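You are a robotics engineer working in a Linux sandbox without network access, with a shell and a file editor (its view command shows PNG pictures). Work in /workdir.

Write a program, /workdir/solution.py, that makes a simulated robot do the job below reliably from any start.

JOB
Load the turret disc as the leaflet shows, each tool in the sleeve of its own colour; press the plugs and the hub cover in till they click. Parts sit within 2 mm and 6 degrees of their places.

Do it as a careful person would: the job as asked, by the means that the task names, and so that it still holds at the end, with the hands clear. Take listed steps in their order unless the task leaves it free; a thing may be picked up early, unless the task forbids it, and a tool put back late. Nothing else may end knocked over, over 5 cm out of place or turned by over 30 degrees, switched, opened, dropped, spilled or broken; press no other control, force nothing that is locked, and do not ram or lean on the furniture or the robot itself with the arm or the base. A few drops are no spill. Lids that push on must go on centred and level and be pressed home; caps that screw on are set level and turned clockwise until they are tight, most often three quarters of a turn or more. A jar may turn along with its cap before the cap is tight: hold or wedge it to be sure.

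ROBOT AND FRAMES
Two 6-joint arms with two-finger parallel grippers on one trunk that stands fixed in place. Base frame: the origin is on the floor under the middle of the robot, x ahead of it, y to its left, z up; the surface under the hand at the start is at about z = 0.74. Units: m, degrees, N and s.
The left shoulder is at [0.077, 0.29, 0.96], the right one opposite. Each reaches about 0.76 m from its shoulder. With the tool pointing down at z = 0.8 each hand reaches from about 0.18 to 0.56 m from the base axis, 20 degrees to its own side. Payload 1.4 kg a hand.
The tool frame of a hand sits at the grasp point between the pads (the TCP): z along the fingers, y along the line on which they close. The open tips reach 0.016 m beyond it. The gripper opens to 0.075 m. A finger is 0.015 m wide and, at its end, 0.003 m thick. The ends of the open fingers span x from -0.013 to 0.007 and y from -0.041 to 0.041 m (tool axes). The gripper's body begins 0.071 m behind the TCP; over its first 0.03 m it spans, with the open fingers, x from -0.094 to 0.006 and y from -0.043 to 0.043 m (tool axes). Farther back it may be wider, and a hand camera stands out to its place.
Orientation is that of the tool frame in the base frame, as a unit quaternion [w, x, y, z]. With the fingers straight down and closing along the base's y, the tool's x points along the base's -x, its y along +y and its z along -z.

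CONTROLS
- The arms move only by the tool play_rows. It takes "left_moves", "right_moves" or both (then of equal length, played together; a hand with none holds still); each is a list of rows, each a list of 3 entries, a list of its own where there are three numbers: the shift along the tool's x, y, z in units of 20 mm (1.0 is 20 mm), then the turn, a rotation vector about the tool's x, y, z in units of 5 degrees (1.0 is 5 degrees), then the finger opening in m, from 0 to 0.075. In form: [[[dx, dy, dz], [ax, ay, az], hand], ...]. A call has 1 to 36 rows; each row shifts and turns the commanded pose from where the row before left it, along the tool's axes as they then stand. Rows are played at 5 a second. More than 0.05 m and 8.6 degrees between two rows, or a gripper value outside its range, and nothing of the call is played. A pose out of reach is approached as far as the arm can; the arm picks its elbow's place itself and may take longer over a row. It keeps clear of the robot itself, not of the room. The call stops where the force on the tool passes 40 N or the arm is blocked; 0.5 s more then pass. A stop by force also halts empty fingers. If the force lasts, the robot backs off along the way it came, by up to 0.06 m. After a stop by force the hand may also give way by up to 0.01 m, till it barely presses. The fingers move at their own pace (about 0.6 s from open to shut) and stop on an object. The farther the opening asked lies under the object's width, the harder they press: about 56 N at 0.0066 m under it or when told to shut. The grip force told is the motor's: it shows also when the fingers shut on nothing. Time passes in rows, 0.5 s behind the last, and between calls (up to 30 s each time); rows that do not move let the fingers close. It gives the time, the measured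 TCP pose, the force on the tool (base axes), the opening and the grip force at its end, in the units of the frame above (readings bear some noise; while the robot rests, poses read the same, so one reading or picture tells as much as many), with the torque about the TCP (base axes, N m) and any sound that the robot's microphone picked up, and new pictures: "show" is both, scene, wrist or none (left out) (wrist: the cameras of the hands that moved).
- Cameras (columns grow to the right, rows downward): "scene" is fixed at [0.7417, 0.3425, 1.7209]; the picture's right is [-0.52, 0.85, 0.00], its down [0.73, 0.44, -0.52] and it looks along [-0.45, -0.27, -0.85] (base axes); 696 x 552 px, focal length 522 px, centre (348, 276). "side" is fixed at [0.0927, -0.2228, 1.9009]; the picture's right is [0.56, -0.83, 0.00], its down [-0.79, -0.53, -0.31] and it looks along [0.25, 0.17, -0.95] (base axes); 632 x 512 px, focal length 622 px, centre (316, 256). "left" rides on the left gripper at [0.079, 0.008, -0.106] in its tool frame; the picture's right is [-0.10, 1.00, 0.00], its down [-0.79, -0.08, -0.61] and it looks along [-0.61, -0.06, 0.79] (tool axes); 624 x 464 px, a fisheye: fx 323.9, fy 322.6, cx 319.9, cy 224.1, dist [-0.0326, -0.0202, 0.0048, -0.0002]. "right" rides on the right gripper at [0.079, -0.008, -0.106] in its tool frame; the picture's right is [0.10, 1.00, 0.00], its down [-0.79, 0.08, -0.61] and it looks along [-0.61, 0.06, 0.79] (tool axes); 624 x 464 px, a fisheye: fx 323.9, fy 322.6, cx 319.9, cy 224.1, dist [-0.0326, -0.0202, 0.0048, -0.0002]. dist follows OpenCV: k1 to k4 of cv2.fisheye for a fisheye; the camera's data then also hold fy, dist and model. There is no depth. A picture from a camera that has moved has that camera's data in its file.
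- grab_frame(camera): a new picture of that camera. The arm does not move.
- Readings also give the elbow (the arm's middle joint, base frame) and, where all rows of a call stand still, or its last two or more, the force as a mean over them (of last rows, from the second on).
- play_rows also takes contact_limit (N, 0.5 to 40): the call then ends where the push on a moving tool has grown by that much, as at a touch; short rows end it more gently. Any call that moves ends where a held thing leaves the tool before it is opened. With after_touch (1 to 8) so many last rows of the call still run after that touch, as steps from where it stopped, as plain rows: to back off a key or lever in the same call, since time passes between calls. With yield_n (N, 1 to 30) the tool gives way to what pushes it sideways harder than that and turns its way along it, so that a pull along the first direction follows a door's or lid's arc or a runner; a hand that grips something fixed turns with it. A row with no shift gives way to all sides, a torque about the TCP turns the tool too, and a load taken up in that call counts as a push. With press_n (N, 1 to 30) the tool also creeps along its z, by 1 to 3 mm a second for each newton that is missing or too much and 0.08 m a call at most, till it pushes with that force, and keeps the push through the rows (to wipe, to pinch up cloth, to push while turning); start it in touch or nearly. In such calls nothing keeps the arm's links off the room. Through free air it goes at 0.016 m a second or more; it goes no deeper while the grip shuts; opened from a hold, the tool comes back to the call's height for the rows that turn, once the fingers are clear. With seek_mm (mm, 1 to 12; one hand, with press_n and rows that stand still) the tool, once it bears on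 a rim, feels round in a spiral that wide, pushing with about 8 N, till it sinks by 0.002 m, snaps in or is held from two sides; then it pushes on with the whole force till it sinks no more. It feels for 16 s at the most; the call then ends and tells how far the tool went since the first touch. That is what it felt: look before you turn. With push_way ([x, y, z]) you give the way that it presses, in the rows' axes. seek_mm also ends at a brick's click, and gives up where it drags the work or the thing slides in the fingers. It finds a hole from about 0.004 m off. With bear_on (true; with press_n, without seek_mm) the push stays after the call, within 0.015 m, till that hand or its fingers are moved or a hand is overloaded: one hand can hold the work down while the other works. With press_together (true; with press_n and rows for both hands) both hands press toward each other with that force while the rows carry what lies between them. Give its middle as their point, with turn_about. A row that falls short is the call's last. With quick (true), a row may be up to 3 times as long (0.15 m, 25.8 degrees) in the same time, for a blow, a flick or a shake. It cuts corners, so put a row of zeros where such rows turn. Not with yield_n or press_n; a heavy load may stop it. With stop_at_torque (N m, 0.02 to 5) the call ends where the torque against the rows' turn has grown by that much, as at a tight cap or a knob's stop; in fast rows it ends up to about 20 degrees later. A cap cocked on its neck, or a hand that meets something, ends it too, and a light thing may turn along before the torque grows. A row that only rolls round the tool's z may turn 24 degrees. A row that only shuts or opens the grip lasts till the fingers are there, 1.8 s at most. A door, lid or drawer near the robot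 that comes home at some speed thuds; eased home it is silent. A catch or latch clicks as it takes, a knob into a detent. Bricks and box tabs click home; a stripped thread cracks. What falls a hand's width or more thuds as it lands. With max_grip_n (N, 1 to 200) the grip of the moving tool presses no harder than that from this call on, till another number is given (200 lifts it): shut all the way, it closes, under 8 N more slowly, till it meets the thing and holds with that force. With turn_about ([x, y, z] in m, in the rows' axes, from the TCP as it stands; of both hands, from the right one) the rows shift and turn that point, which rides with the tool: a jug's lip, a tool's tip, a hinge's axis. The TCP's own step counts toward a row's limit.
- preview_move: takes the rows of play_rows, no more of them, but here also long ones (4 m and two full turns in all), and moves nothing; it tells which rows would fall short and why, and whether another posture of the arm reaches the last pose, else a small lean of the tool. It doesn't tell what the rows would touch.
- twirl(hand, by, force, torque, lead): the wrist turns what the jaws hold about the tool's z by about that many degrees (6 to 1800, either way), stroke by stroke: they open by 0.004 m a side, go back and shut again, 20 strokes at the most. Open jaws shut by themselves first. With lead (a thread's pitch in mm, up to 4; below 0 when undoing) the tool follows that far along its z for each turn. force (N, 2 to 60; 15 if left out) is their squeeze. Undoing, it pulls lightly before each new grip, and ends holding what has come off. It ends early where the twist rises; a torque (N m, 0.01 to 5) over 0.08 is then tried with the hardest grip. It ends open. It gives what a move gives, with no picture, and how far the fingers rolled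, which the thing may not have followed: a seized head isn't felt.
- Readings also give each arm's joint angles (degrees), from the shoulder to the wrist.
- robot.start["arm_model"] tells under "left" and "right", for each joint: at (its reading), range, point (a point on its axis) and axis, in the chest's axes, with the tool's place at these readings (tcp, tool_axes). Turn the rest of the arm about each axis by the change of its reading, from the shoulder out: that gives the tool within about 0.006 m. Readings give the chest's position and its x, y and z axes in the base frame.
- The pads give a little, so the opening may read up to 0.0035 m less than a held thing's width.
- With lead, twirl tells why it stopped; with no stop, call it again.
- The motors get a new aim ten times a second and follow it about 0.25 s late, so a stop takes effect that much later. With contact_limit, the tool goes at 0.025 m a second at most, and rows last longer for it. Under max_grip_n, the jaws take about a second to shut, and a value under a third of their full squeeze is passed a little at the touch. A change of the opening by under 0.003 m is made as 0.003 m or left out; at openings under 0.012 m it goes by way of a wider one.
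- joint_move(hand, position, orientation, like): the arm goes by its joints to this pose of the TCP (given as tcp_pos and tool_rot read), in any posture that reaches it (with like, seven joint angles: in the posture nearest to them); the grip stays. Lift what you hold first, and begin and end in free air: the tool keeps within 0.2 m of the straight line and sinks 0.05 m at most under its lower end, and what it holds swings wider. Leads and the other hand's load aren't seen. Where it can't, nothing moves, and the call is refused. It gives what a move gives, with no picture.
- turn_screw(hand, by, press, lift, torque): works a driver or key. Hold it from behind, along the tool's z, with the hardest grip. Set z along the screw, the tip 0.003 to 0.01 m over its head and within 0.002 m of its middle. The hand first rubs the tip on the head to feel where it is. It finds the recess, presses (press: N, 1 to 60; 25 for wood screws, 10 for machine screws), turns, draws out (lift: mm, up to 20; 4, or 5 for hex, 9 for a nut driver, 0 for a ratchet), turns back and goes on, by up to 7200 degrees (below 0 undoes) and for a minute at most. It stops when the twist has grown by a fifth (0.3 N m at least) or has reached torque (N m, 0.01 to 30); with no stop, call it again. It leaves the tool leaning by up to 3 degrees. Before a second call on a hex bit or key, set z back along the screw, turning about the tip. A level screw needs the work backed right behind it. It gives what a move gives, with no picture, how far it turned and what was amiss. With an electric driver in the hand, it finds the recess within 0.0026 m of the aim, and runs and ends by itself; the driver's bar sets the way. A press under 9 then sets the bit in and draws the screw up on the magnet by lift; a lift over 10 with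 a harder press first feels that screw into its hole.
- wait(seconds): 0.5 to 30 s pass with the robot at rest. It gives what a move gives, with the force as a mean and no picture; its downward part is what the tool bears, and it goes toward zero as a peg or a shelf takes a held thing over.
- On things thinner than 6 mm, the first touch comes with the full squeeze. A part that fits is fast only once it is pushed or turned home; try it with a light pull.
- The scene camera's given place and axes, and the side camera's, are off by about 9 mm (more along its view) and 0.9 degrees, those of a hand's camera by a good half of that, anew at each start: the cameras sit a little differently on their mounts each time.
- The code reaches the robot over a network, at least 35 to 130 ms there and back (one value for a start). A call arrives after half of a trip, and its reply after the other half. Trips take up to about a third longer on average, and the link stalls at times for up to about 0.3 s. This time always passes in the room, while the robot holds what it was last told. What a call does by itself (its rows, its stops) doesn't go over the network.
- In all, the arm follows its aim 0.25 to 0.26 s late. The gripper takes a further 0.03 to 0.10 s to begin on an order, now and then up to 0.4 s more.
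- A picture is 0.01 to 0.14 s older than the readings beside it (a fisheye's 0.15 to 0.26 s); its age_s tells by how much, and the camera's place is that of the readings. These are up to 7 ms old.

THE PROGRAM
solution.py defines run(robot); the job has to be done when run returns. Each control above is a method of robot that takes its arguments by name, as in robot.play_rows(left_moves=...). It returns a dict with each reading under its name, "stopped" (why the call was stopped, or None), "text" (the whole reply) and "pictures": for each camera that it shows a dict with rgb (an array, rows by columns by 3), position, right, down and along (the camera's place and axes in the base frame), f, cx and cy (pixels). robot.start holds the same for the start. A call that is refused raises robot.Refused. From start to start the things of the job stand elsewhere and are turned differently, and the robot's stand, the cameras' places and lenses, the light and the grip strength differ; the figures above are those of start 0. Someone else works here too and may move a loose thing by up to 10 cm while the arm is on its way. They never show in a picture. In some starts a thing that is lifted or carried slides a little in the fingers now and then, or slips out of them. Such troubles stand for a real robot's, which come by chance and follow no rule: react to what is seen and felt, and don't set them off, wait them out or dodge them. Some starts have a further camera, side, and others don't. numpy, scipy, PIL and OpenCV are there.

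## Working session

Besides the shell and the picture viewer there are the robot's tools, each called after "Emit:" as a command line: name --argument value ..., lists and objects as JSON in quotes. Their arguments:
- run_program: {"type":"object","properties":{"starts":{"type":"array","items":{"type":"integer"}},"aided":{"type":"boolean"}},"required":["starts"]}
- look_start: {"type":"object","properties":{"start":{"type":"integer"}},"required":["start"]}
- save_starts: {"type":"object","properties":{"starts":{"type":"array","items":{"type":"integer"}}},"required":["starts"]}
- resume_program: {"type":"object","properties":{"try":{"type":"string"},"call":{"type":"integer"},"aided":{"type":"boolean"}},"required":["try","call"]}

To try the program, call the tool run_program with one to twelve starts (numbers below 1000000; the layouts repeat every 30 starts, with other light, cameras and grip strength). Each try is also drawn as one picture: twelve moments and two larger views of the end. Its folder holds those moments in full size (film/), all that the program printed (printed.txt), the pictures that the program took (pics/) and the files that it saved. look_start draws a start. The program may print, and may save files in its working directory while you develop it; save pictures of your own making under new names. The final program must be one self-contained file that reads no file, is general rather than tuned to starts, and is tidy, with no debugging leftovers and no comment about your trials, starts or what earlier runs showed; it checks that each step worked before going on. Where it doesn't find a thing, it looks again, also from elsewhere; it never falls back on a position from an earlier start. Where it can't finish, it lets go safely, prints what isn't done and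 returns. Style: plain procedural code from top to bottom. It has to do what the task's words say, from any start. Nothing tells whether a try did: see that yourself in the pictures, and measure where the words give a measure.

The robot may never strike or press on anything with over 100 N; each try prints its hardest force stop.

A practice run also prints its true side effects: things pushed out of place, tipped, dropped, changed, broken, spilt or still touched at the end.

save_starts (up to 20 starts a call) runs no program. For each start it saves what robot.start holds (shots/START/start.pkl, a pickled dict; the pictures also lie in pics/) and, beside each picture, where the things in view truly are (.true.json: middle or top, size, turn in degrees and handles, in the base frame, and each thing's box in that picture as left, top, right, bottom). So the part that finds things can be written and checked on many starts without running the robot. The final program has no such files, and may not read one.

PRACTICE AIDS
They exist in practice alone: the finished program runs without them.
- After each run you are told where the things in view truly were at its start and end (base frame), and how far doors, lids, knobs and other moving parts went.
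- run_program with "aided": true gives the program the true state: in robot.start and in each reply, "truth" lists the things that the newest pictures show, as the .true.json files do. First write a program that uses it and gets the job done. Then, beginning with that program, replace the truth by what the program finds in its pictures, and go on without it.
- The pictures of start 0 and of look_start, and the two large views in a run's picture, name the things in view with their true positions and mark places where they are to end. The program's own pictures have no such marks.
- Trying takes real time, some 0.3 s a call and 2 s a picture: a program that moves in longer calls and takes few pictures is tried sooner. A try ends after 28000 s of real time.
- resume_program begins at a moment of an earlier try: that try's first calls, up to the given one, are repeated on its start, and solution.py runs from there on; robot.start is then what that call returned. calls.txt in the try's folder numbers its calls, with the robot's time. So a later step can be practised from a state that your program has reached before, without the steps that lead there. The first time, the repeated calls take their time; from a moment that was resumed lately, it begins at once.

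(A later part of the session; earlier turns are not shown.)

```bash
cd /workdir; cat src/f_find.py src/g_survey.py src/h_plan.py
```

```text
# ---------------------------------------------------------------- finding things

PARTS = ["cover"] + ["plug"] * 3 + ["holder"] * 5 + [colour + kind for kind in (" sleeve", " tool") for colour in SHANKS]


def everything(job):
    return job["fixtures"] + [job["disc"]] + job["parts"]


def is_over(thing, place):
    corners, local = thing["shape"]["corners"], carry(inverse(thing["pose"]), place)
    return ((local > corners.min(0)) & (local < corners.max(0)))[..., :2].all(-1)


def seat_of(job, name, station):
    place = job["disc"]["pose"] @ (pose([0, 0, 0.06]) if station is None else STATIONS[station])
    return raised(place, SEAT_HEIGHTS[name.split()[-1]])


def sockets(job, name):
    """The poses in which a part of this name may stand in its rack or in the seat that is being filled."""
    rack_name, places = SOCKETS.get(name.split()[-1], ("", []))
    racks = [rack["pose"] for rack in job["fixtures"] if rack["name"] == rack_name]
    seats = [seat_of(job, *job["step"])] if job["step"] and job["step"][0] == name else []
    return [rack @ pose(np.array(at) / 1000) @ spin(2, np.pi) for rack in racks for at in places] + seats


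def settle(thing, views, others, reach=10, blur=1.2):
    """Slides and turns a thing on its support till it suits the pictures, and rates it."""
    turn = 0.15 if thing["kind"] in ("holder", "rack", "leaflet") or slant(thing["pose"]) > 0.2 else 1e-4
    result = fit([thing], views, others, [0.01, 0.01, 1e-4, 1e-4, 1e-4, turn], reach, pose(carry(thing["pose"], thing["shape"]["middle"])), blur)
    colours, area = agreement(thing, views, others)
    thing.update(rating=colours + result["share"] * result["amount"] / (result["amount"] + 8), seen=area, colours=colours, share=result["share"])
    return thing


def find_fixtures(job, views):
    """Finds the two racks and the leaflet."""
    job["fixtures"] = room_round(job["disc"]["pose"])
    chart = make_chart(views, everything(job), *table_bounds(job), 0.006)
    for name, widest in (("tool rack", 90), ("holder rack", 90), ("leaflet", 40)):
        places = sweep(chart, SHAPES[name], pose([0, 0, TABLE]), np.arange(-widest, widest, 5) * DEG, 3)
        found = [settle(make_thing(name, place), views, everything(job), 12, 1.5) for place in places]
        job["fixtures"] += [thing for thing in sorted(found, key=lambda thing: thing["rating"])[-1:] if thing["rating"] > 0.6]


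def nearest_views(views, place, count):
    """The pictures that show a place best."""
    def worth(view):
        offset = place - view["camera"][:3, 3]
        far = trace(view["camera"][:3, 3], unit(offset)[None], view["hand"])[0][0]
        return is_valid(view, pixels(view, place)) * (0.3 + (far > 1)) / np.linalg.norm(offset)
    return [view for view in sorted(views, key=worth)[-count:] if worth(view) > 0]


def overlaps(a, b):
    offset = carry(a["pose"], a["shape"]["middle"]) - carry(b["pose"], b["shape"]["middle"])
    return np.linalg.norm(offset[:2]) < 0.022 and not b["done"]


def is_free_table(job, place):
    table, *rest = job["fixtures"]
    return is_over(table, place) and not any(is_over(thing, place) for thing in rest if thing["name"] != "platform") and (
        np.linalg.norm((place - job["disc"]["pose"][:3, 3])[:2]) > 0.11)


def best_fit(name, places, views, others):
    return max((settle(make_thing(name, place), views, others) for place in places), key=lambda thing: thing["rating"])


def turned_round(place, angles):
    return place @ spin(2, np.array(angles) * DEG)


def is_likely(thing):
    return thing["rating"] > 0.7 and thing["share"] > 0.5


def standing_candidates(job, chart, views, name, count):
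    """Rated guesses at parts of one name that stand upright on the table, in a rack or in a seat."""
    turns = np.arange(0, 90, 30) * DEG if name == "holder" else [0.0]
    places = [place for place in sweep(chart, SHAPES[name], pose([0, 0, TABLE]), turns) if is_free_table(job, place[:3, 3])][:count + 2]
    low, high = chart["grid"][0, 0, :2], chart["grid"][-1, -1, :2]
    for place in places + [p for p in sockets(job, name) if (p[:2, 3] > low).all() and (p[:2, 3] < high).all()]:
        near, others = nearest_views(views, carry(place, SHAPES[name]["middle"]), 6), everything(job)
        if agreement(make_thing(name, place), near, others)[0] > -0.25:
            if name == "holder":
                place = best_fit(name, turned_round(place, (0, 30, 60)), near, others)["pose"]
            yield best_fit(name, turned_round(place, (0, 90, 180, 270) if name == "holder" else [0]), near, others)


TUMBLES = np.concatenate([spin(2, np.arange(count) * 2 * np.pi / count) @ spin(1, tilt * DEG)
                          for tilt, count in ((0, 1), (22, 8), (45, 14), (67, 20), (87, 30), (110, 20), (135, 14), (158, 8), (180, 1))])


def colour_peaks(chart, colour, size, count):
    """The points in space at which a patch of this colour and size is likeliest."""
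    levels = np.arange(round(TABLE / 0.006) + 1, round(TABLE / 0.006) + 20) * 0.006
    cube = gaussian_filter(np.dstack([layer(chart, colour, level) for level in levels]), size / 4 / np.array([chart["cell"], chart["cell"], 0.006]))
    peaks = sorted(np.argwhere((cube == maximum_filter(cube, 7)) & (cube > 0.1)), key=lambda peak: -cube[tuple(peak)])
    return [chart["grid"][i, j] + levels[k] * UP for i, j, k in peaks[:count]]


def gap_under(form, places, ground):
    """How high a shape floats at these poses; what stands well above a point of it counts as a wall beside it."""
    points = carry(places, form["points"])
    gaps = points[..., 2] - under(ground, points)
    return np.where(gaps > -0.007, gaps, points[..., 2] - TABLE).min(-1)


def rested(thing, ground):
    """Rolls a thing level and lets it sink or rock a little till it rests on what is under it."""
    form, turn = thing["shape"], thing["pose"][:3, :3]
    bearing, tilt = np.arctan2(turn[1, 2], turn[0, 2]), slant(thing["pose"])
    roll = heading(inverse(spin(2, bearing) @ spin(1, tilt)) @ thing["pose"]) * (thing["kind"] == "holder")
    roll = np.round(roll / (np.pi / 2)) * np.pi / 2 if np.sin(tilt) > 0.5 else roll
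    places = pose(carry(thing["pose"], form["balance"])) @ spin(2, bearing) @ spin(1, tilt + np.linspace(-7, 7, 57) * DEG) @ spin(2, roll) @ pose(-form["balance"])
    gaps = gap_under(form, places, ground)
    best = gaps.argmax()
    thing["pose"] = raised(places[best], -gaps[best]) if abs(gaps[best]) < 0.006 and 0 < best < 56 else places[28]
    return thing


def fallen_candidates(job, chart, views, name, count):
    """Rated guesses at parts of one name that lie or lean in any way."""
    form, others = SHAPES[name], everything(job)
    ground = cv2.erode(relief(others)[..., 0], np.ones((3, 3)))
    colour = next(part["colour"] for part in form["solids"] if COLOURS[part["colour"]] not in form["unmarked"])
    marked = np.concatenate([part["corners"] for part in form["solids"] if part["colour"] == colour])
    for peak in colour_peaks(chart, colour, np.ptp(marked[:, 0]), count + 2):
        near, places = nearest_views(views, peak, 5), pose(peak) @ TUMBLES @ pose(-(marked.min(0) + marked.max(0)) / 2)
        gaps = gap_under(form, places, ground)
        things = [make_thing(name, place) for place in raised(places, -gaps)[np.abs(gaps) < 0.014]]
        for thing in sorted(things, key=lambda thing: -agreement(thing, near[-3:], others)[0])[:5]:
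            for reach in (14, 6):
                fit([thing], near, others, [0.008, 0.008, 0.004, 0.2, 0.2, 0.2], reach, pose(carry(thing["pose"], form["middle"])), 1.2)
            yield best_fit(name, turned_round(rested(thing, ground)["pose"], (0, 90, 180, 270) if name == "holder" else [0]), near, others)


def missing_parts(job):
    names = list(PARTS)
    for part in job["parts"]:
        names.remove(part["name"])
    return names


def find_parts(job, views, low, high):
    """Searches a region for the parts that are missing: the bulky ones first, so that they are not taken for tools."""
    for guess in (standing_candidates, fallen_candidates):
        for tools in (False, True):
            names = [name for name in missing_parts(job) if name.endswith("tool") == tools]
            chart = names and make_chart(views, everything(job), low, high)
            candidates = [thing for name in dict.fromkeys(names) for thing in guess(job, chart, views, name, names.count(name))]
            job.setdefault("candidates", []).extend(candidates)  #dev
            for thing in sorted(filter(is_likely, candidates), key=lambda thing: -thing["rating"]):
                if thing["name"] in missing_parts(job) and not any(overlaps(thing, part) for part in job["parts"]):
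                    job["parts"].append(thing)
                    note("  found", thing["name"], mm(thing["pose"][:3, 3]), "tilt %.0f rating %.2f share %.2f" % (slant(thing["pose"]) / DEG, thing["rating"], thing["share"])) if len(names) < 5 else 0  #dev


# ---------------------------------------------------------------- looking round

PARKED = (45, 0.26, 1.02, 0, 0)
ROUND = ((48, 0.27, 1.0, 0, -4), (22, 0.26, 1.0, -12, -5), (-10, 0.25, 1.0, 0, -6), (-45, 0.28, 1.0, 0, -3), (-52, 0.43, 0.96, 20, 12),
         (-28, 0.42, 0.96, -35, 10), (-12, 0.42, 0.96, 5, 11), (15, 0.42, 0.96, 0, 10), (42, 0.42, 0.96, 0, 10))


def seen_in(arm, reply):
    return make_view(arm, reply["pictures"][arm["hand"]])


def look_round(job, stops):
    """Takes each hand's camera through these stops, while the other hand is parked."""
    views = []
    for arm in job["arms"]:
        views += [seen_in(arm, swing(job, arm, [joints_for(arm, round_foot(arm, *stop))], True)) for stop in stops]
        swing(job, arm, [joints_for(arm, round_foot(arm, *PARKED))])
    return views


def first_look(job):
    views = [seen_in(arm, job["robot"].start) for arm in job["arms"]]
    for arm in job["arms"]:
        arm["opening"] = 0.075
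        swing(job, arm, [joints_for(arm, round_foot(arm, *PARKED))])
    return views + look_round(job, ROUND)


def table_bounds(job):
    corners = carry(job["disc"]["pose"], SHAPES["table"]["corners"])
    return corners.min(0)[:2], corners.max(0)[:2]


def learn_room(job, views):
    """Calibrates the arms on the disc and finds what stands fixed; tells whether the disc was there."""
    for arm in job["arms"]:
        own = [view for view in views if view["arm"] is arm]
        balance(own)
        note_fingers(own[:4])
        arm["fixes"] = []
    discs = [disc for disc in map(spot_disc, views) if disc]
    if not all(arm["fixes"] for arm in job["arms"]):
        return False
    job["disc"] = discs[len(discs) // 2]
    calibrate(job)
    for view in views:
        place_view(view, modelled_tool(view["arm"], view["joints"], view["slack"], view["arm"]["tune"]))
    find_fixtures(job, views)
    return True


# ---------------------------------------------------------------- choosing grasps

LEANS, FACINGS = np.arange(-172, 183, 6) * DEG, np.arange(24) * 15 * DEG
PAD = np.array([0.0, 0.0, 0.011])
# In mm: how wide a part is where it is held, how deep it goes into its seat,
# and at what height on it the fingertips end when they come from its top and from its foot.
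HOLDS = {"cover": (54, 8, 13, 17), "plug": (22, 12, 17, 10), "holder": (44, 36, 43, 60), "sleeve": (32, 26, 27.5, 34),
         "white tool": (28, 37, 57, 73), "orange tool": (28, 37, 57, 73), "green tool": (14, 37, 48, 55),
         "red tool": (10, 37, 48, 55), "blue tool": (12, 37, 50, 55)}
GAPS = (0.008, 0.0045)
TIGHTNESS = np.array([np.inf, 16, 8, 3, 1, 0.3, 0])
FINGERTIP = FINGERS[1]["solids"][0]["corners"]


def hold_of(part):
    return dict(zip(("width", "depth", "from top", "from foot"), np.array(HOLDS.get(part["name"]) or HOLDS[part["kind"]]) / 1000))


def lift_of(part):
    """How far a part must rise to be free of the table or of a bore."""
    return 0.012 + hold_of(part)["depth"] * (part["pose"][2, 3] > TABLE + 0.002 and slant(part["pose"]) < 0.5)


def heights(places, points):
    return carry(places, points)[..., 2]


def grasps(part, place):
    """Tool poses round a part at a place, by their lean and facing in the part's axes; the fingertips stay off its support."""
    tools, hold = tool_pose((0, 0, 0), FACINGS, LEANS[:, None]) @ pose(-PAD), hold_of(part)
    tips = heights(tools, FINGERTIP)
    tools = place @ raised(tools, np.where(np.abs(LEANS[:, None]) < np.pi / 2, hold["from top"] - tips.min(-1), hold["from foot"] - tips.max(-1)))
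    return raised(tools, np.maximum(0, heights(place, part["shape"]["corners"]).min() + 0.002 - heights(tools, FINGERTIP).min(-1)))


def trouble(job, maps, part, place, gap, lift, care):
    """By arm, lean and facing, how awkward it is to hold the part at this place with the fingers so far open and to rise from there."""
    tools, costs = grasps(part, place), np.full((2, len(LEANS), len(FACINGS)), np.inf)
    lean = np.arccos(np.clip(-tools[..., 2, 2], -1, 1))
    usable = (lean < 66 * DEG) & (np.abs(tools[..., 2, 1]) < 0.1)
    tools, habit = tools[usable], (care * (lean / (22 * DEG)) ** 2 + ((lean * np.sign(tools[..., 2, 0]) + 12 * DEG) / (32 * DEG)) ** 2)[usable]
    for arm, cost in zip(job["arms"], costs):
        q = readings_for(arm, tools)
        room = np.minimum(joint_room(arm, q), joint_room(arm, readings_for(arm, raised(tools, lift))))
        fits = room > 3 * DEG
        level = np.zeros(room.shape, int)
        level[fits] = clearance(maps, hand_points(arm, q[fits], tools[fits], hold_of(part)["width"] + 2 * gap))
        posture = (q[..., 4] / (40 * DEG)) ** 2 + (q[..., 5] / (130 * DEG)) ** 2 + 3 * np.exp(-room / (5 * DEG))
        cost[usable] = np.where(fits, TIGHTNESS[level] + habit + posture, np.inf)
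    return costs


def pairings(part, here, there):
    """Adds the costs at both ends of a carry, by arm, lean, facing and the turn given to the part on the way."""
    index = np.arange(len(FACINGS))
    total = here[..., None] + there[..., (index[:, None] + index) % len(index)]
    return total + np.where((index % 6 > 0) & (part["kind"] == "holder"), np.inf, 0)[:, None]


def cheapest(job, part, total, goal, gaps, staged):
    arm, lean, facing, turn = np.unravel_index(total.argmin(), total.shape)
    return dict(cost=total.min(), part=part, arm=job["arms"][arm], grasp=inverse(part["pose"]) @ grasps(part, part["pose"])[lean, facing],
                gap=gaps[arm, lean, facing], goal=goal @ spin(2, FACINGS[turn]), staged=staged, choice=(arm, lean, facing))


def picking_costs(job, maps, part):
    """The costs of taking a part from where it is, and the finger gaps that go with them."""
    costs = np.array([trouble(job, maps, part, part["pose"], gap, lift_of(part), 0.3) + k for k, gap in enumerate(GAPS)])
    return costs.min(0) + part.get("refused", 0), np.array(GAPS)[costs.argmin(0)]


def free_spots(job, maps, count, wanted=0.07):
    """Roomy places on the table, spread out and best near the robot."""
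    places = np.dstack([*np.mgrid[:MAP_SIZE[0], :MAP_SIZE[1]], 0 * maps[..., 0]]) * CELL + [*MAP_CORNER, TABLE]
    free = (maps[..., 0] < TABLE + 0.001) & is_over(job["fixtures"][0], places)
    room, places = cv2.distanceTransform(free.astype(np.uint8), cv2.DIST_L2, 5)[::5, ::5] * CELL, places[::5, ::5]
    away = np.linalg.norm(places - job["disc"]["pose"][:3, 3] + [0.1, 0, 0], axis=2)
    worth, spots = np.where(room > 0.032, np.minimum(room, wanted) - 0.15 * away, -9), []
    while len(spots) < count and worth.max() > -9:
        spots.append(places[np.unravel_index(worth.argmax(), worth.shape)])
        worth[np.linalg.norm(places - spots[-1], axis=2) < 0.05] = -9
    return [pose(spot) for spot in spots]


def tipped(part, spot, heading_, tilt):
    """The pose in which a part touches the table at this tilt, with its middle over a spot."""
    turn = spin(2, heading_) @ spin(1, tilt) @ pose(-part["shape"]["middle"])
    return spot @ raised(turn, -heights(turn, part["shape"]["corners"]).min())


def plan_carry(job, part, seat):
    """The best way to bring a part to its seat: at once or, where that is much easier, by way of a free spot on the table.

    A part that cannot be stood up in one go is first tipped over toward upright."""
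    maps = relief([thing for thing in everything(job) if thing is not part])
    here, gaps = picking_costs(job, maps, part)
    there = trouble(job, maps, part, seat, GAPS[1], hold_of(part)["depth"] + 0.015, 1.5 if part["kind"] in ("plug", "cover") else 1)
    there[:, np.abs(LEANS) > np.pi / 2] = np.inf
    turns = 1 if part["kind"] == "holder" else len(FACINGS)
    plans = [cheapest(job, part, pairings(part, here, there)[..., :turns], seat, gaps, False)]
    detour = 15 if hold_of(part)["width"] < 0.015 else 3
    for spot in free_spots(job, maps, 14) if not plans[0]["cost"] < here.min() + there.min() + detour + 1 else ():
        midway = trouble(job, maps, part, spot, GAPS[0], 0.012, 0.3)
        onward = [pairings(part, np.roll(midway, -k, -1), there)[..., :turns].min() for k in range(len(FACINGS))]
        plans.append(cheapest(job, part, pairings(part, here, midway) + onward + detour, spot, gaps, True))
    for spot in free_spots(job, maps, 8, 0.1) if slant(part["pose"]) > 100 * DEG else ():
        for place in (tipped(part, spot, angle, slant(part["pose"]) - 68 * DEG) for angle in FACINGS[::2]):
            plans.append(cheapest(job, part, pairings(part, here, trouble(job, maps, part, place, GAPS[0], 0.012, 0.3)) + 30, place, gaps, True))
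    return min(plans, key=lambda plan: plan["cost"])
```

```bash
cd /workdir; cat src/i_move.py src/j_look.py src/k_handle.py src/l_job.py
```

```text
# ---------------------------------------------------------------- getting about

RISES = np.arange(0, 0.3, 0.02)
LOWEST_CRUISE = TABLE + 0.1


def others(job, *things):
    return [thing for thing in everything(job) if not any(thing is each for each in things)]


def cruise_room(arm, maps, q):
    """How many margins the hand and its load keep at these joint readings, with height to spare for sagging and sliding."""
    tools = modelled_tool(arm, q, 0, arm["tune"])
    points = [hand_points(arm, q, tools, max(arm["width"], arm["opening"]))]
    if arm["held"]:
        points.append(carry(tools @ arm["grip"], arm["held"]["shape"]["corners"]) - 0.02 * UP)
    return clearance(maps, np.concatenate(points, -2) - 0.015 * UP)


def column(arm, maps, tool):
    """Joint readings from a pose straight up as far as the arm goes, and the index from which the hand is clear of all things."""
    q = leaning_readings(arm, raised(tool, RISES))
    q = q[:np.r_[np.isnan(q[:, 0]), True].argmax()] if not np.isnan(q[0, 0]) else arm["joints"][None]
    return q, min(len(q) - 1, np.r_[cruise_room(arm, maps, q) == len(MARGINS), True].argmax())


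def drawn_in(arm, q):
    """Joint readings that hold the hand high and near the arm's foot, in the same direction as these."""
    return joints_for(arm, round_foot(arm, arm["side"] * q[0] / DEG, 0.3, 1.04, 0, 10))


def travel(job, arm, tool, picture=False):
    """Takes the hand straight up, then across by the lowest clear way, to a clear height over a pose."""
    make_way(job, arm)
    maps = np.maximum(relief(others(job, arm["held"])), LOWEST_CRUISE)
    up, first = column(arm, maps, tool_now(arm))
    arm.update(nudge=np.eye(4), trail=np.zeros(6), parked=False)
    down, last = column(arm, maps, tool)
    ways = [(up[:first + k + 1], [], down[last:last + k + 1][::-1]) for k in range(8)]
    ways += [(up[:first + 3], [drawn_in(arm, up[0]), drawn_in(arm, down[0])], down[last:last + 3][::-1])]

    def room(way):
        stops = [way[0][-1], *way[1], way[2][0]]
        return cruise_room(arm, maps, np.concatenate([np.linspace(a, b, 30)[1:-1] for a, b in zip(stops[:-1], stops[1:])])).min()

    rise, across, sink = next((way for way in ways if room(way) == len(MARGINS)), None) or max(ways[::-1], key=room)
    note("travel", arm["hand"], len(rise), len(across), len(sink), room((rise, across, sink)))  #dev
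    if len(rise) > 1:
        swing(job, arm, rise[1:], pace=0.6)
    reply = swing(job, arm, [*across, *sink], picture)
    arm["trail"] = arm["command"] - arm["joints"]
    return reply


def park(job, arm):
    if not arm["parked"]:
        travel(job, arm, round_foot(arm, *PARKED))
        arm["parked"] = True


def make_way(job, arm):
    park(job, job["arms"][arm is job["arms"][0]])


def glide(job, arm, tool, picture=False, pace=0.4):
    """Moves the tool straight to a pose, allowing for how the arm trails its command."""
    start = tool_now(arm)
    shift, turn = tool[:3, 3] - start[:3, 3], to_six(inverse(start) @ tool)[3:]
    share = np.linspace(0, 1, 2 + int(np.linalg.norm(shift) / 0.012))[1:, None]
    tools = pose(share * shift) @ start @ from_six(share * np.r_[0, 0, 0, turn])
    return swing(job, arm, leaning_readings(arm, tools) + arm["trail"], picture, pace)


def miss(arm, tool, point):
    """How far a point that rides with the tool is from where it would be at this pose."""
    return carry(tool_now(arm), point) - carry(tool, point)


def steer(job, arm, tool, point=PAD, within=0.0006):
    """Corrects what is left between the tool and a pose near by; tells whether nothing is in the way."""
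    for turn in range(3):
        arm["trail"], left = arm["command"] - arm["joints"], miss(arm, tool, point)
        if np.linalg.norm(left * [1, 1, within / 0.0015]) < within or (turn > 1 and np.linalg.norm(left) > 0.006):
            break
        glide(job, arm, tool)
    return np.linalg.norm(miss(arm, tool, point)) < 0.0045


def push(job, arm, places, force, picture=False):
    """Bears straight down on the held part with a force, while aiming it at these poses in turn."""
    offsets = push_offsets(arm, arm["joints"], carry(forward(arm, arm["joints"]), arm["grip"][:3, 3]))
    return swing(job, arm, readings_for(arm, np.array(places) @ inverse(arm["grip"])) + force * offsets, picture, 0.35)


def is_allowed(job, arm, tool, opening):
    """Asks the robot whether it lets the hand come down to a pose."""
    make_way(job, arm)
    q = leaning_readings(arm, raised(pose([-0.001, 0, 0]) @ tool, np.array([0.04, -0.001])))
    path = np.concatenate([np.linspace(arm["command"], q[0], 7)[1:], q[1:]])
    return not np.isnan(path).any() and f" {len(path)} (row" not in job["robot"].preview_move(**rows_along(arm, path, opening))["text"]


# ---------------------------------------------------------------- looking closely

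def observe(job, arm, reply, again=True):
    """Corrects the hand's pose by the known things in a reply's picture, and returns the view."""
    view, held = seen_in(arm, reply), arm["held"]
    at_disc = np.linalg.norm((view["tool"] - job["disc"]["pose"])[:2, 3]) < 0.115
    marks = [job["disc"]] + [part for part in job["parts"] if part is not held and (part["done"] or not at_disc)]
    marks += [thing for thing in job["fixtures"] if thing["kind"] == "rack" and not at_disc]
    if held:
        held["pose"] = view["tool"] @ arm["grip"]
    moved = [dict(mark) for mark in marks]
    result = fit(moved, [view], others(job, *marks), [0.002] * 3 + [0.4 * DEG] * 3, 9, pose(view["tool"][:3, 3]))
    correction = marks[0]["pose"] @ inverse(moved[0]["pose"])
    note("  observe", mm(carry(correction, view["tool"][:3, 3]) - view["tool"][:3, 3]), deg(to_six(correction)[3:]), "%.2f %.0f" % (result["share"], result["amount"]))  #dev
    if result["share"] < 0.45 and again:
        return observe(job, arm, play(job, arm, [arm["command"]], True), False)
    if result["share"] > 0.3:
        arm["nudge"] = correction @ arm["nudge"]
    return keep_view(job, place_view(view, tool_now(arm)))  #dev
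    return place_view(view, tool_now(arm))


def confirm(job, part, views):
    """Refits a loose part to these pictures; tells whether it is there, as far as they show its place."""
    trial = settle(dict(part), views, others(job, part), 12, 0.9)
    note("  confirm", part["name"], mm((trial["pose"] - part["pose"])[:3, 3]), "%.2f %.2f seen %.2f" % (trial["colours"], trial["share"], trial["seen"])) if len(views) == 1 or trial["rating"] < 0.8 else 0  #dev
    if trial["rating"] > 0.7 and trial["share"] > 0.45:
        part["pose"] = trial["pose"]
        return True
    return agreement(part, views, others(job, part))[1] < 0.2


def squared(grip, nominal):
    """The pads centre a part and square it, but leave it free to slide and to pivot between them."""
    shift = to_six(pose(-PAD) @ grip @ inverse(nominal) @ pose(PAD))
    return pose(PAD) @ from_six(shift * [1, 0, 1, 0, 1, 0]) @ pose(-PAD) @ nominal


def fit_in_hand(job, arm, view, grip, slide, pivot, reach):
    """Fits the held part to a picture, beginning from a grip; returns a rating and the grip found."""
    trial, scene = dict(arm["held"], pose=view["tool"] @ grip), others(job, arm["held"])
    along = trial["pose"][:3, 2]
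    across = unit(np.cross(view["tool"][:3, 1], along))
    frame = pose(carry(view["tool"], PAD), np.stack([across, np.cross(along, across), along], 1))
    for width in (reach, 4):
        result = fit([trial], [view], scene, [0.0012, 0.0004, slide, 0.4 * DEG, pivot * DEG, 0.4 * DEG], width, frame)
    return result["share"] + agreement(trial, [view], scene)[0] / 3, inverse(view["tool"]) @ trial["pose"]


def check_grip(job, arm, view):
    """Measures how the part sits in the fingers, where it may have slid down or pivoted."""
    part = arm["held"]
    rating, arm["grip"] = fit_in_hand(job, arm, view, arm["taken"], 0.0012, 1.5, 6)
    first = rating  #dev
    if rating < 0.75:
        slides = np.arange(0, part["shape"]["corners"][:, 2].max() - hold_of(part)["from top"], 0.006)
        trials = [fit_in_hand(job, arm, view, arm["taken"] @ pose(-slide * UP), 0.003, 5, 16) for slide in slides]
        better, grip = max(trials, key=lambda trial: trial[0])
        if better > rating + 0.1:
            rating, arm["grip"], arm["taken"] = better, grip, grip  #dev
            arm["grip"] = arm["taken"] = grip
    part["pose"] = view["tool"] @ arm["grip"]
    d = to_six(pose(-PAD) @ arm["grip"] @ inverse(arm["first"]) @ pose(PAD)); note("  grip", mm(d[:3]), deg(d[3:]), "%.2f" % first, "SLID %.2f" % rating if rating != first else "")  #dev


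def look_from(job, old):
    """Takes a new picture from where an earlier one was taken."""
    old["arm"]["opening"] = 0.075
    return observe(job, old["arm"], travel(job, old["arm"], old["tool"], True))


def search(job, place):
    """Takes new pictures, first round a place and then everywhere, till all the loose parts are known again."""
    for olds, low, high in ((nearest_views(job["views"], place, 5), place[:2] - 0.2, place[:2] + 0.2), (job["views"], *table_bounds(job))):
        views = [look_from(job, old) for old in sorted(olds, key=lambda view: view["arm"]["parked"])]
        for part in [part for part in job["parts"] if not part["done"]]:
            middle = carry(part["pose"], part["shape"]["middle"])
            near = nearest_views(views, middle, 4) if (middle[:2] > low).all() and (middle[:2] < high).all() else []
            if near and not confirm(job, part, near):
                forget(job, part)
        find_parts(job, views, low, high)
        note("  missing", missing_parts(job))  #dev
        if not missing_parts(job):
            return


def forget(job, part):
    note("LOST", part["name"])  #dev
    job["parts"] = [each for each in job["parts"] if each is not part]


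def lose(job, part):
    forget(job, part)
    search(job, part["pose"][:3, 3])


# ---------------------------------------------------------------- taking and setting down

def refuse(plan):
    """Rules a plan's grasp out for as long as the part stays where it is."""
    plan["part"].setdefault("refused", np.zeros((2, len(LEANS), len(FACINGS))))[plan["choice"]] = np.inf


def opening_for(part, gap):
    return min(0.075, hold_of(part)["width"] + 2 * gap)


def over(part, grasp, spare=0.008):
    """A grasp's tool pose, raised till the fingertips pass over the part."""
    tool = part["pose"] @ grasp
    return raised(tool, heights(part["pose"], part["shape"]["corners"]).max() - heights(tool, FINGERTIP).min() + spare)


def pick(job, plan):
    """Takes the planned part and lifts it free; tells whether that worked."""
    arm, part, grasp, opening = plan["arm"], plan["part"], plan["grasp"], opening_for(plan["part"], plan["gap"])
    arm["opening"] = max(arm["opening"], opening)
    for move in (travel, glide):
        if not confirm(job, part, [observe(job, arm, move(job, arm, over(part, grasp), True))]):
            lose(job, part)
            return False
        arm["opening"] = opening
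    tool = part["pose"] @ grasp
    steer(job, arm, over(part, grasp), within=0.0015)
    glide(job, arm, raised(tool, 0.001), pace=0.3)
    note("  down", mm(miss(arm, tool, PAD)))  #dev
    if steer(job, arm, tool, within=0.0012):
        set_opening(job, arm, 0)
    note("  shut", mm(miss(arm, tool, PAD)), "width %.1f" % (arm["width"] * 1000))  #dev
    if abs(arm["width"] + 0.001 - hold_of(part)["width"]) > 0.005:
        set_opening(job, arm, opening)
        refuse(plan)
        return False
    grip = squared(inverse(tool_now(arm)) @ part["pose"], inverse(grasp))
    arm.update(held=part, held_width=arm["width"], taken=grip, grip=grip)
    arm["first"] = grip  #dev
    part.pop("refused", None)
    glide(job, arm, raised(tool_now(arm), lift_of(part)), pace=0.3)
    return True


def held_pose(arm):
    return tool_now(arm) @ arm["grip"]


def holding(arm, place):
    """The tool pose that holds the part at this pose."""
    return place @ inverse(arm["grip"])


def let_go(job, arm, place):
    """Opens the hand with the part at this pose and draws back; returns a view of the part."""
    part = arm["held"]
    arm["trail"] = np.zeros(6)
    glide(job, arm, holding(arm, place))
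    arm["held"], part["pose"] = None, place
    set_opening(job, arm, opening_for(part, GAPS[1]))
    return observe(job, arm, glide(job, arm, over(part, inverse(arm["grip"]), 0.018), True, 0.3))


def bring(job, arm, place):
    """Carries the held part to a pose, checking on the way how it sits in the fingers."""
    check_grip(job, arm, observe(job, arm, travel(job, arm, holding(arm, place), True)))
    glide(job, arm, holding(arm, raised(place, 0.005)))
    arm["trail"] = arm["command"] - arm["joints"]
    check_grip(job, arm, observe(job, arm, glide(job, arm, holding(arm, place), True)))


def set_down(job, arm, place):
    """Puts the held part on a free spot of the table."""
    part = arm["held"]
    bring(job, arm, raised(place, 0.005))
    steer(job, arm, holding(arm, raised(place, 0.005)), arm["grip"][:3, 3], 0.0015)
    glide(job, arm, holding(arm, raised(place, -0.004)), pace=0.15)
    if not confirm(job, part, [let_go(job, arm, pose(above(arm, place) * [1, 1, 0]) @ place)]):
        lose(job, part)


def put_aside(job, arm):
    """Stands the held part on the free spot that is easiest to reach with the present grip."""
    maps = relief(others(job, arm["held"]))
    places = np.concatenate([spot @ spin(2, FACINGS) for spot in free_spots(job, maps, 14)])
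    q = readings_for(arm, holding(arm, places))
    room = joint_room(arm, q)
    level = clearance(maps, hand_points(arm, q, holding(arm, places), arm["width"] + 2 * GAPS[0]))
    set_down(job, arm, places[np.argmax(np.minimum(room / (5 * DEG), level) - np.nan_to_num(np.abs(q[:, 4:]).sum(1)) / 4)])


# ---------------------------------------------------------------- putting in

HOVER = 0.004
PROBES = np.r_[np.zeros((2, 3)), 0.001 * ring(4), np.zeros((1, 3)), 0.0018 * ring(5, 0.6)]
PUSH_FITS = ("plug", "cover")


def above(arm, goal):
    """Where the held part's foot is from its goal."""
    return (held_pose(arm) - goal)[:3, 3]


def has_sunk(arm, goal, by):
    """Whether the held part's foot is so deep in its bore."""
    return above(arm, goal)[2] < hold_of(arm["held"])["depth"] - by and np.linalg.norm(above(arm, goal)[:2]) < 0.009


def find_bore(job, arm, goal):
    """Dips the held part at its bore till its foot is in; tells whether it is."""
    depth, bias = hold_of(arm["held"])["depth"], np.zeros(3)
    for probe in PROBES:
        rim = pose(bias + probe + depth * UP) @ goal
        if not steer(job, arm, holding(arm, raised(rim, HOVER)), arm["grip"][:3, 3]):
            note("  BLOCKED", mm(above(arm, rim)))  #dev
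            return False
        before = above(arm, rim)  #dev
        glide(job, arm, holding(arm, raised(rim, -0.01)), pace=0.15)
        note("  dip", mm(before), mm(above(arm, goal) - depth * UP))  #dev
        if has_sunk(arm, goal, 0.0035):
            return True
        touch = pose(held_pose(arm)[:3, 3], goal[:3, :3])
        push(job, arm, [touch], 10)
        note("  push", mm(above(arm, goal) - depth * UP))  #dev
        if has_sunk(arm, goal, 0.0045):
            return True
        check_grip(job, arm, observe(job, arm, push(job, arm, [touch], 4, True)))
        note("  seen", mm(above(arm, goal) - depth * UP))  #dev
        if has_sunk(arm, goal, 0.003):
            return True
        bias = np.clip(bias - 0.5 * (above(arm, goal) - probe) * [1, 1, 0], -0.002, 0.002)
        glide(job, arm, holding(arm, raised(rim, HOVER + 0.003)))
    return False


def slide_home(job, arm, goal):
    """Lowers a part that is in its bore; where it sticks, it is rocked and twisted under a light push."""
    depth = hold_of(arm["held"])["depth"]
    glide(job, arm, holding(arm, raised(goal, -0.005)), pace=0.25)
    for size in (1, 1.7, 2.5):
        note("  slide", mm(above(arm, goal)))  #dev
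        if above(arm, goal)[2] < 0.002:
            break
        middle = pose([0, 0, (depth - above(arm, goal)[2]) / 2])
        turns = np.c_[np.zeros((9, 3)), np.r_[ring(8) * 1.5 + ring(8)[:, 1:2] * 3 * UP, [[0, 0, 0]]] * size * DEG]
        push(job, arm, raised(goal, above(arm, goal)[2] - 0.002) @ middle @ from_six(turns) @ inverse(middle), 3 + 3 * size)
        glide(job, arm, holding(arm, raised(goal, -0.005)), pace=0.25)
    return has_sunk(arm, goal, 0.012)


def press_home(job, arm, goal):
    """Presses the held part harder and harder till it clicks."""
    for force in (14, 22, 30, 38, 46):
        if not job["clicked"]:
            push(job, arm, [goal], force)
            note("  press", force, mm(above(arm, goal)), job["clicked"])  #dev
    return job["clicked"]


def is_seated(job, part, view, goal):
    """Measures a part that was let go in its bore."""
    trials = []
    for place in (goal, part["pose"]):
        trial = dict(part, pose=place)
        for reach, spread in ((16, 0.006), (4, 0.002)):
            twist = 3 * DEG if part["kind"] == "holder" else 1e-4
            result = fit([trial], [view], others(job, part), [0.0005, 0.0005, spread, 0.5 * DEG, 0.5 * DEG, twist], reach)
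        trials.append((result["share"], trial["pose"]))
    share, part["pose"] = max(trials, key=lambda trial: trial[0])
    off = to_six(inverse(goal) @ part["pose"])
    note("  seated?", mm(off[:3]), deg(off[3:]), "%.2f" % share, "%.2f" % agreement(part, [view], others(job, part))[0])  #dev
    return share > 0.45 and abs(off[2]) < 0.002 and np.linalg.norm(off[:2]) < 0.002 and np.abs(off[3:]).max() < 5 * DEG


def put_in(job, arm, goal):
    """Puts the held part in its seat and lets go of it; tells whether it is home. A part that will not go in is put aside."""
    part = arm["held"]
    for _ in range(3):
        bring(job, arm, raised(goal, hold_of(part)["depth"] + HOVER))
        job["clicked"] = False
        if find_bore(job, arm, goal) and (press_home if part["kind"] in PUSH_FITS else slide_home)(job, arm, goal):
            view = let_go(job, arm, raised(goal, 0 if job["clicked"] else max(0, above(arm, goal)[2])))
            return is_seated(job, part, view, goal)
        arm["trail"] = np.zeros(6)
        glide(job, arm, raised(tool_now(arm), hold_of(part)["depth"] + 0.015 - min(above(arm, goal)[2], hold_of(part)["depth"])), pace=0.3)
    put_aside(job, arm)
    return False


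# ---------------------------------------------------------------- the job

# The leaflet's steps, with the stations counted from 0; within each step the far stations come first.
STEPS = ([("cover", None)] + [("plug", station) for station in (5, 2, 7)] + [("holder", station) for station in (4, 3, 1, 6, 0)]
         + [(LABELS[station] + " sleeve", station) for station in (4, 3, 1, 6, 0)]
         + [(LABELS[station] + " tool", station) for station in (4, 6, 3, 0, 1)])


def choose_plan(job, name, seat):
    """The best plan that the robot allows for any loose part of this name, or None."""
    for _ in range(40):
        plans = [plan_carry(job, part, seat) for part in job["parts"] if part["name"] == name and not part["done"]]
        plan = min(plans, key=lambda plan: plan["cost"], default=None)
        if not plan or np.isinf(plan["cost"]):
            return None
        opening = opening_for(plan["part"], plan["gap"])
        if all(is_allowed(job, plan["arm"], place @ plan["grasp"], opening) for place in (plan["part"]["pose"], plan["goal"])):
            return plan
        note("  not allowed", describe(plan))  #dev
        refuse(plan)


def carry_out(job, plan):
    """Follows a plan; tells whether its part is home afterwards."""
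    arm, part = plan["arm"], plan["part"]
    try:
        if not pick(job, plan):
            return False
        if not plan["staged"]:
            return put_in(job, arm, plan["goal"])
        set_down(job, arm, plan["goal"])
    except Dropped:
        part["pose"], arm["held"] = held_pose(arm), None
        set_opening(job, arm, opening_for(part, GAPS[1]))
        lose(job, part)
    return False


def do_step(job, name, station):
    """Brings a part of this name home at a station; tells whether it is."""
    job["step"], seat, searches = (name, station), seat_of(job, name, station), 0
    for _ in range(14):
        plan = choose_plan(job, name, seat)
        note("PLAN", name, station, describe(plan) if plan else "NONE")  #dev
        if plan and carry_out(job, plan):
            plan["part"].update(done=True, pose=plan["goal"])
            return True
        if not plan:
            searches += 1
            if searches > 2:
                return False
            loose = [part for part in job["parts"] if part["name"] == name and not part["done"]]
            for part in loose:
                forget(job, part)
            search(job, (loose[0]["pose"] if loose else seat)[:3, 3])
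    return False


def survey(robot):
    job = dict(robot=robot, arms=[start_arm(robot.start, hand) for hand in HANDS], clicked=False, parts=[], step=None)
    job["views"] = first_look(job)
    learn_room(job, job["views"])
    find_parts(job, job["views"], *table_bounds(job))
    note("missing", missing_parts(job))  #dev
    return job


def run(robot):
    job = survey(robot)
    for name, station in STEPS:
        if not do_step(job, name, station):
            print("Not done:", name, station)
    for arm in job["arms"]:
        park(job, arm)
```

```bash
cd /workdir; cat lib.py dev.py rp.py t17.py t18.py sub.py build.sh
```

```text
import sys,glob,json,pickle,time
sys.path.insert(0,'/workdir')
from rb import load, Log, extra
from plot import grid, panel
for _f in sorted(glob.glob('/workdir/src/[a-z]_*.py')): exec(compile(open(_f).read(),_f,'exec'))
np.set_printoptions(precision=3,suppress=True,linewidth=200)
TNAME={'tool holder':'holder','spotting drill':'red tool','twist drill':'blue tool','reamer':'green tool','countersink':'white tool','bar stop':'orange tool','blanking plug':'plug'}
def truth(s):
    out=[]
    for t in json.load(open('/workdir/shots/%d/pics/000_scene.true.json'%(s%30)))['things']:
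        n=TNAME.get(t['name'],t['name'].replace(' reducing',''))
        out.append(dict(make_thing(n,pose([*t['centre'][:2],t['foot_top_z'][0]])@spin(2,t['yaw']*DEG)),tilt=t['tilt']))
    return out
def overlay(view,things,S=2,box=None,cols=None,gain=1.0):
    """draws class borders of the model on the picture (turned upright); box in picture px"""
    x0,y0,x1,y1=box or (0,0,624,464)
    at=np.stack(np.meshgrid((np.arange((x1-x0)*S)+0.5)/S-0.5+x0,(np.arange((y1-y0)*S)+0.5)/S-0.5+y0),-1)
    im=np.clip(cv2.remap(view['rgb'],at.astype(np.float32),None,cv2.INTER_CUBIC)*gain,0,255).astype(np.uint8)
    for t in things:
        f=t['shape']; P=carry(t['pose'],f['points']); eye=view['camera'][:3,3]
        fr=np.einsum('nkc,nc->nk',f['faces']@t['pose'][:3,:3].T,eye-P)>0
        m=(fr[:,0]!=fr[:,1])|(fr.all(1)&((f['faces'][:,0]*f['faces'][:,1]).sum(1)<0.9)); P=P[m]
        d,_,_=trace(eye,unit(P-eye),things); P=P[d>np.linalg.norm(P-eye,axis=1)-0.0006]
        for u in (pixels(view,P)-[x0,y0]+0.5)*S-0.5:
            if abs(u).max()<5000: cv2.circle(im,tuple(np.round(u*16).astype(int)),12,(0,255,255) if t['name'] in('finger','palm') else (255,0,255),-1,cv2.LINE_AA,4)
    return im[::-1,::-1].copy()
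def label(im,t): cv2.putText(im,str(t),(3,12),0,0.42,(255,255,0)); return im
def showfit(view,things,others,S=3,pad=25,gain=1.0,box=None):
    """green: matched edge found; magenta: model point unmatched"""
    P=np.concatenate([pixels(view,carry(t['pose'],t['shape']['corners'])) for t in things]) if box is None else None
    x0,y0,x1,y1=box or (max(0,int(P[:,0].min()-pad)),max(0,int(P[:,1].min()-pad)),min(624,int(P[:,0].max()+pad)),min(464,int(P[:,1].max()+pad)))
    if x1-x0<4 or y1-y0<4: return np.zeros((20,20,3),np.uint8)
    im=np.clip(cv2.resize(view['rgb'][y0:y1,x0:x1],None,fx=S,fy=S,interpolation=cv2.INTER_CUBIC)*gain,0,255).astype(np.uint8)
    f=find_edges(view,things,[t for t in others+view['hand'] if not any(t is u for u in things)],3)
    if f:
        p,a,w,off,sc=f; near=(sc*np.exp(-0.5*(off/0.8)**2)).sum(1)
        for u,n in zip((pixels(view,p)-[x0,y0]+0.5)*S-0.5,near): cv2.circle(im,tuple(np.round(u*16).astype(int)),14,(0,255,0) if n>0.2 else (255,0,255),-1,cv2.LINE_AA,4)
    return im[::-1,::-1].copy()
def replay(run):
    """job with views from a logged run (uncalibrated)"""
    L=load('/workdir/runs/'+run); st=L[0][2]
    if 'arm_model' not in st: raise Exception('resumed run')
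    job=dict(arms=[start_arm(st,h) for h in HANDS],views=[])
    for i,(n,kw,r) in enumerate(L):
        if 'left_tcp_pos' not in r: continue
        for a in job['arms']:
            if i: take_readings(a,r)
            if a['hand'] in r['pictures']: job['views'].append(dict(make_view(a,r['pictures'][a['hand']]),i=i))
    for a in job['arms']:
        vs=[v for v in job['views'] if v['arm'] is a]; balance(vs)
    return job
def replace_views(job):
    for v in job['views']: place_view(v,modelled_tool(v['arm'],v['joints'],v['slack'],v['arm']['tune']))
def fix_errors(job):
    for a in job['arms']:
        for q,s,seen,wh in a['fixes']:
            e=to_six(seen@inverse(modelled_tool(a,q,s,a['tune'])@camera_mount(a,a['tune']))@job['disc']['pose']); yield a['hand'][0],np.r_[e[:3]*1000,e[3:]/DEG],np.linalg.norm(wh@e)

def calibrated(run):
    job=replay(run); V=job['views']
    for a in job['arms']: note_fingers([v for v in V if v['arm'] is a][:4])
    for v in V:
        d=spot_disc(v)
        if d: job['disc']=d
    calibrate(job); replace_views(job); return job
def aligned_truth(job,s):
    T=truth(s); A=[];B=[]
    for p in job['parts']:
        c=[t for t in T if t['name']==p['name']]
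        if c:
            t=min(c,key=lambda t:np.linalg.norm(t['pose'][:2,3]-p['pose'][:2,3]))
            if np.linalg.norm(t['pose'][:2,3]-p['pose'][:2,3])<0.03: A.append(t['pose'][:2,3]);B.append(p['pose'][:2,3])
    A=np.array(A);B=np.array(B); a=(A-A.mean(0))@[1,1j]; b=(B-B.mean(0))@[1,1j]; th=np.angle((b*a.conj()).sum())
    M=pose([*B.mean(0),0])@spin(2,th)@pose([*-A.mean(0),0])
    return [dict(t,pose=M@t['pose']) for t in T]
"""dev driver: exec'd after lib"""
from lib import *
import lib, os
STATE=dict(job=None,t0=time.time(),views=None,aided=None)
def mm(v): return '('+' '.join('%.1f'%(x*1000) for x in v)+')'
def deg(v): return '['+' '.join('%.1f'%(x/DEG) for x in v)+']'
def note(*a):
    j=STATE['job']; print(('%4d'%j['robot'].n) if j else '   -',*a,flush=True)
def note_reply(job,arm,r):
    STATE['job']=job; STATE['reply']=r; e=extra(r)
    e=' | '.join(x for x in e.split(' | ') if not x.startswith(('pictures','picture','played','force, mean','left','right')) or 'reach' in x or 'short' in x)
    if r['stopped'] or 'heard' in e or 'reach' in r['text'] or 'short' in r['text']: note('    !',r['stopped'],e[:230])
def keep_view(job,view):
    if STATE['views'] is not None: STATE['views'].append(dict(view,n=job['robot'].n,things=[dict(t) for t in everything(job)],live=everything(job),truth=STATE['reply'].get('truth')))
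    return view
def describe(p):
    a=p['arm']; T=p['part']['pose']@p['grasp']; q0=readings_for(a,T)/DEG; q1=readings_for(a,p['goal']@p['grasp'])/DEG
    return '%s c%.1f lean%d j456 %d,%d,%d>%d,%d,%d gap%.0f at %s%s'%(a['hand'],p['cost'],round(LEANS[p['choice'][1]]/DEG),*q0[3:],*q1[3:],p['gap']*1000,mm(p['part']['pose'][:3,3]),' STAGED '+mm(p['goal'][:2,3]) if p['staged'] else '')
for _n in ('mm','deg','note','note_reply','keep_view','describe'): setattr(lib,_n,globals()[_n])
def save_job(job,path):
    j={k:v for k,v in job.items() if k not in('robot','candidates')}; j['n']=job['robot'].n
    keep=[v.pop('rgb',None) for v in job['views']]
    pickle.dump(j,open(path,'wb'))
    for v,k in zip(job['views'],keep): v['rgb']=k
def load_job(path,robot):
    job=pickle.load(open(path,'rb')); job['robot']=robot; robot.n=job.pop('n'); STATE['job']=job
    for t in everything(job): t['shape']=SHAPES[t['name']]
    return job
def drive(robot,resume=None,upto=99):
    """resume=(checkpoint file, step index)"""
    step=lib.do_step; count=[0]
    def do_step(job,name,station):
        k=count[0]; count[0]+=1
        if resume and k<resume[1] or k>=upto: return True
        if not isinstance(robot,Replay): save_job(job,'ck%02d.pkl'%k)
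        note('STEP',k,name,station,'sim %.0f real %.0f cpu %.0f'%(STATE.get('reply',{}).get('time',0),time.time()-STATE['t0'],time.process_time()))
        return step(job,name,station)
    lib.do_step=do_step
    if resume: lib.survey=lambda r: load_job(resume[0],r)
    try: lib.run(robot)
    except EOFError: pass
    except Exception:
        import traceback; traceback.print_exc(file=sys.stdout)
    note('END sim %.0f real %.0f cpu %.0f'%(STATE.get('reply',{}).get('time',0),time.time()-STATE['t0'],time.process_time()))
def live(robot,**kw):
    sys.stdout=open('out.txt','w',buffering=1); drive(Log(robot),**kw)
class Replay:
    """plays back a log; n0 = call count at which the log began"""
    def __init__(s,run,n0=0,stop=10**9):
        s.f=open('/workdir/runs/%s/log.pkl'%run,'rb'); s.start=s.next()[2]; s.n=n0; s.at=n0; s.stop=stop; s.Refused=KeyError
    def next(s,decode=True):
        n,kw,r=pickle.load(s.f)
        for p in r['pictures'].values() if decode else (): p['rgb']=cv2.imdecode(p.pop('png'),cv2.IMREAD_COLOR)
        return n,kw,r
    def __getattr__(s,name):
        def f(**kw):
            if s.n>=s.stop: raise EOFError
            while s.at<s.n: s.next(False); s.at+=1
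            n,k,r=s.next(); s.n+=1; s.at+=1
            if n!=name or k.get('show')!=kw.get('show'): print('REPLAY DIVERGED',s.n); raise EOFError
            return r
        return f
"""python rp.py run step [stopcall] : replays a logged run from a checkpoint"""
from dev import *
import dev
def rp(run,k,stop=10**9,upto=99,n0=0,quiet=False):
    import importlib
    STATE['views']=[]; saved=(lib.do_step,lib.survey); out=sys.stdout
    if quiet: sys.stdout=open('/dev/null','w')
    drive(Replay(run,n0,stop),resume=('/workdir/runs/%s/ck%02d.pkl'%(run,k),k) if k>=0 else None,upto=upto)
    lib.do_step,lib.survey=saved; sys.stdout=out
    return STATE['views']
if __name__=='__main__': rp(sys.argv[1],*map(int,sys.argv[2:]))
from t12 import *
for run in sys.argv[1:]:
    s=int(run.split('start')[1]); job=replay(run); V=[v for v in job['views'] if v['i']<=22]; job['views']=V; job['parts']=[]; t=time.time()
    learn_room(job,V); miss=find_all(job,V,PARTS,*table_bounds(job)); T=aligned_truth(job,s)
    e=np.array([x[1] for x in fix_errors(job)]); bad=[]
    for u in T:
        c=[p for p in job['parts'] if p['name']==u['name']]
        if not c: continue
        p=min(c,key=lambda p:np.linalg.norm(u['pose'][:2,3]-p['pose'][:2,3])); d=np.linalg.norm(u['pose'][:3,3]-p['pose'][:3,3]); y=abs(wrapped(heading(p['pose'])-heading(u['pose'])))/DEG*(u['name']=='holder')
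        if d>0.0025 or y>2.5: bad.append('%s %.1fmm %.0fdeg'%(u['name'],d*1000,y))
    w=sorted(job['parts'],key=lambda p:p['rating'])[:2]
    print(s,'disc',job['disc']['pose'][:2,3],len(e),'rms %.2f %.2f'%(np.sqrt((e[:,:3]**2).mean()),np.sqrt((e[:,3:]**2).mean())),'miss',miss,['%.2f'%f['rating'] for f in job['fixtures'][3:]],'bad',bad,[(p['name'],'%.2f'%p['rating']) for p in w],'%.0fs'%(time.time()-t),flush=True)
    job.pop('candidates'); pickle.dump(job,open('v/job%d.pkl'%s,'wb'))
from lib import *
def seat_for(job,name,k):
    D=job['disc']['pose']
    if name=='cover': return D@pose([0,0,0.052])
    return D@STATIONS[k]@pose([0,0,dict(plug=-0.012,holder=-0.036,sleeve=0.008,tool=0.007)[name.split()[-1]]])
def desc(job,p):
    a=p['arm']; q0=readings_for(a,p['part']['pose']@p['grasp'])/DEG; q1=readings_for(a,p['goal']@p['grasp'])/DEG
    return '%s c%.1f l%d j56 %d,%d>%d,%d%s'%(a['hand'][0],p['cost'],round(np.arccos(-p['grasp'][2,2])/DEG*-np.sign(p["grasp"][2,0])),q0[4],q0[5],q1[4],q1[5],' g' if p['gap']<0.006 else '')
for s in map(int,sys.argv[1:]):
    job=pickle.load(open('v/job%d.pkl'%s,'rb')); job['fixtures'][:3]=room_round(job['disc']['pose']); t=time.time(); print('== layout',s,job['disc']['pose'][:2,3])
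    order=[4,3,1,0,6]
    steps=[('cover',0)]+[('plug',k) for k in (5,2,7)]+[('holder',k) for k in order]+[(LABELS[k]+' sleeve',k) for k in order]+[(LABELS[k]+' tool',k) for k in (4,6,3,0,1)]
    for name,k in steps:
        seat=seat_for(job,name,k); c=[p for p in job['parts'] if p['name']==name and not p['done']]; out=[]
        if not c: continue
        for leg in range(3):
            p=min((plan_carry(job,x,seat) for x in c),key=lambda p:p['cost'])
            if np.isinf(p['cost']): out.append('NO WAY %s'%p['part']['pose'][:2,3]); p['part']['pose']=seat; break
            out.append(desc(job,p)); p['part']['pose']=p['goal']; c=[p['part']]
            if not p['staged']: break
        p['part']['done']=True
        if len(out)>1 or p['cost']>VERB if (VERB:=float(__import__('os').environ.get('V',0)))>=0 else 0: print('  %-14s'%name,k+1,' | '.join(out))
    print('  %.0f s'%(time.time()-t))
def sub(p,a,b):
    p='/workdir/'+p if '/' in p or p.endswith('.py') else __import__('glob').glob('/workdir/src/%s_*.py'%p)[0]
    s=open(p).read(); assert s.count(a)>=1,(p,a); open(p,'w').write(s.replace(a,b))
#!/bin/bash
# concatenates the production pieces
cd /workdir
{ [ -f src/head.txt ] && cat src/head.txt; cat src/[a-z]_*.py; } | grep -v '#dev$' > ${1:-solution.py}
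python -c "import ast,sys; ast.parse(open('${1:-solution.py}').read())" && wc -l ${1:-solution.py}
```

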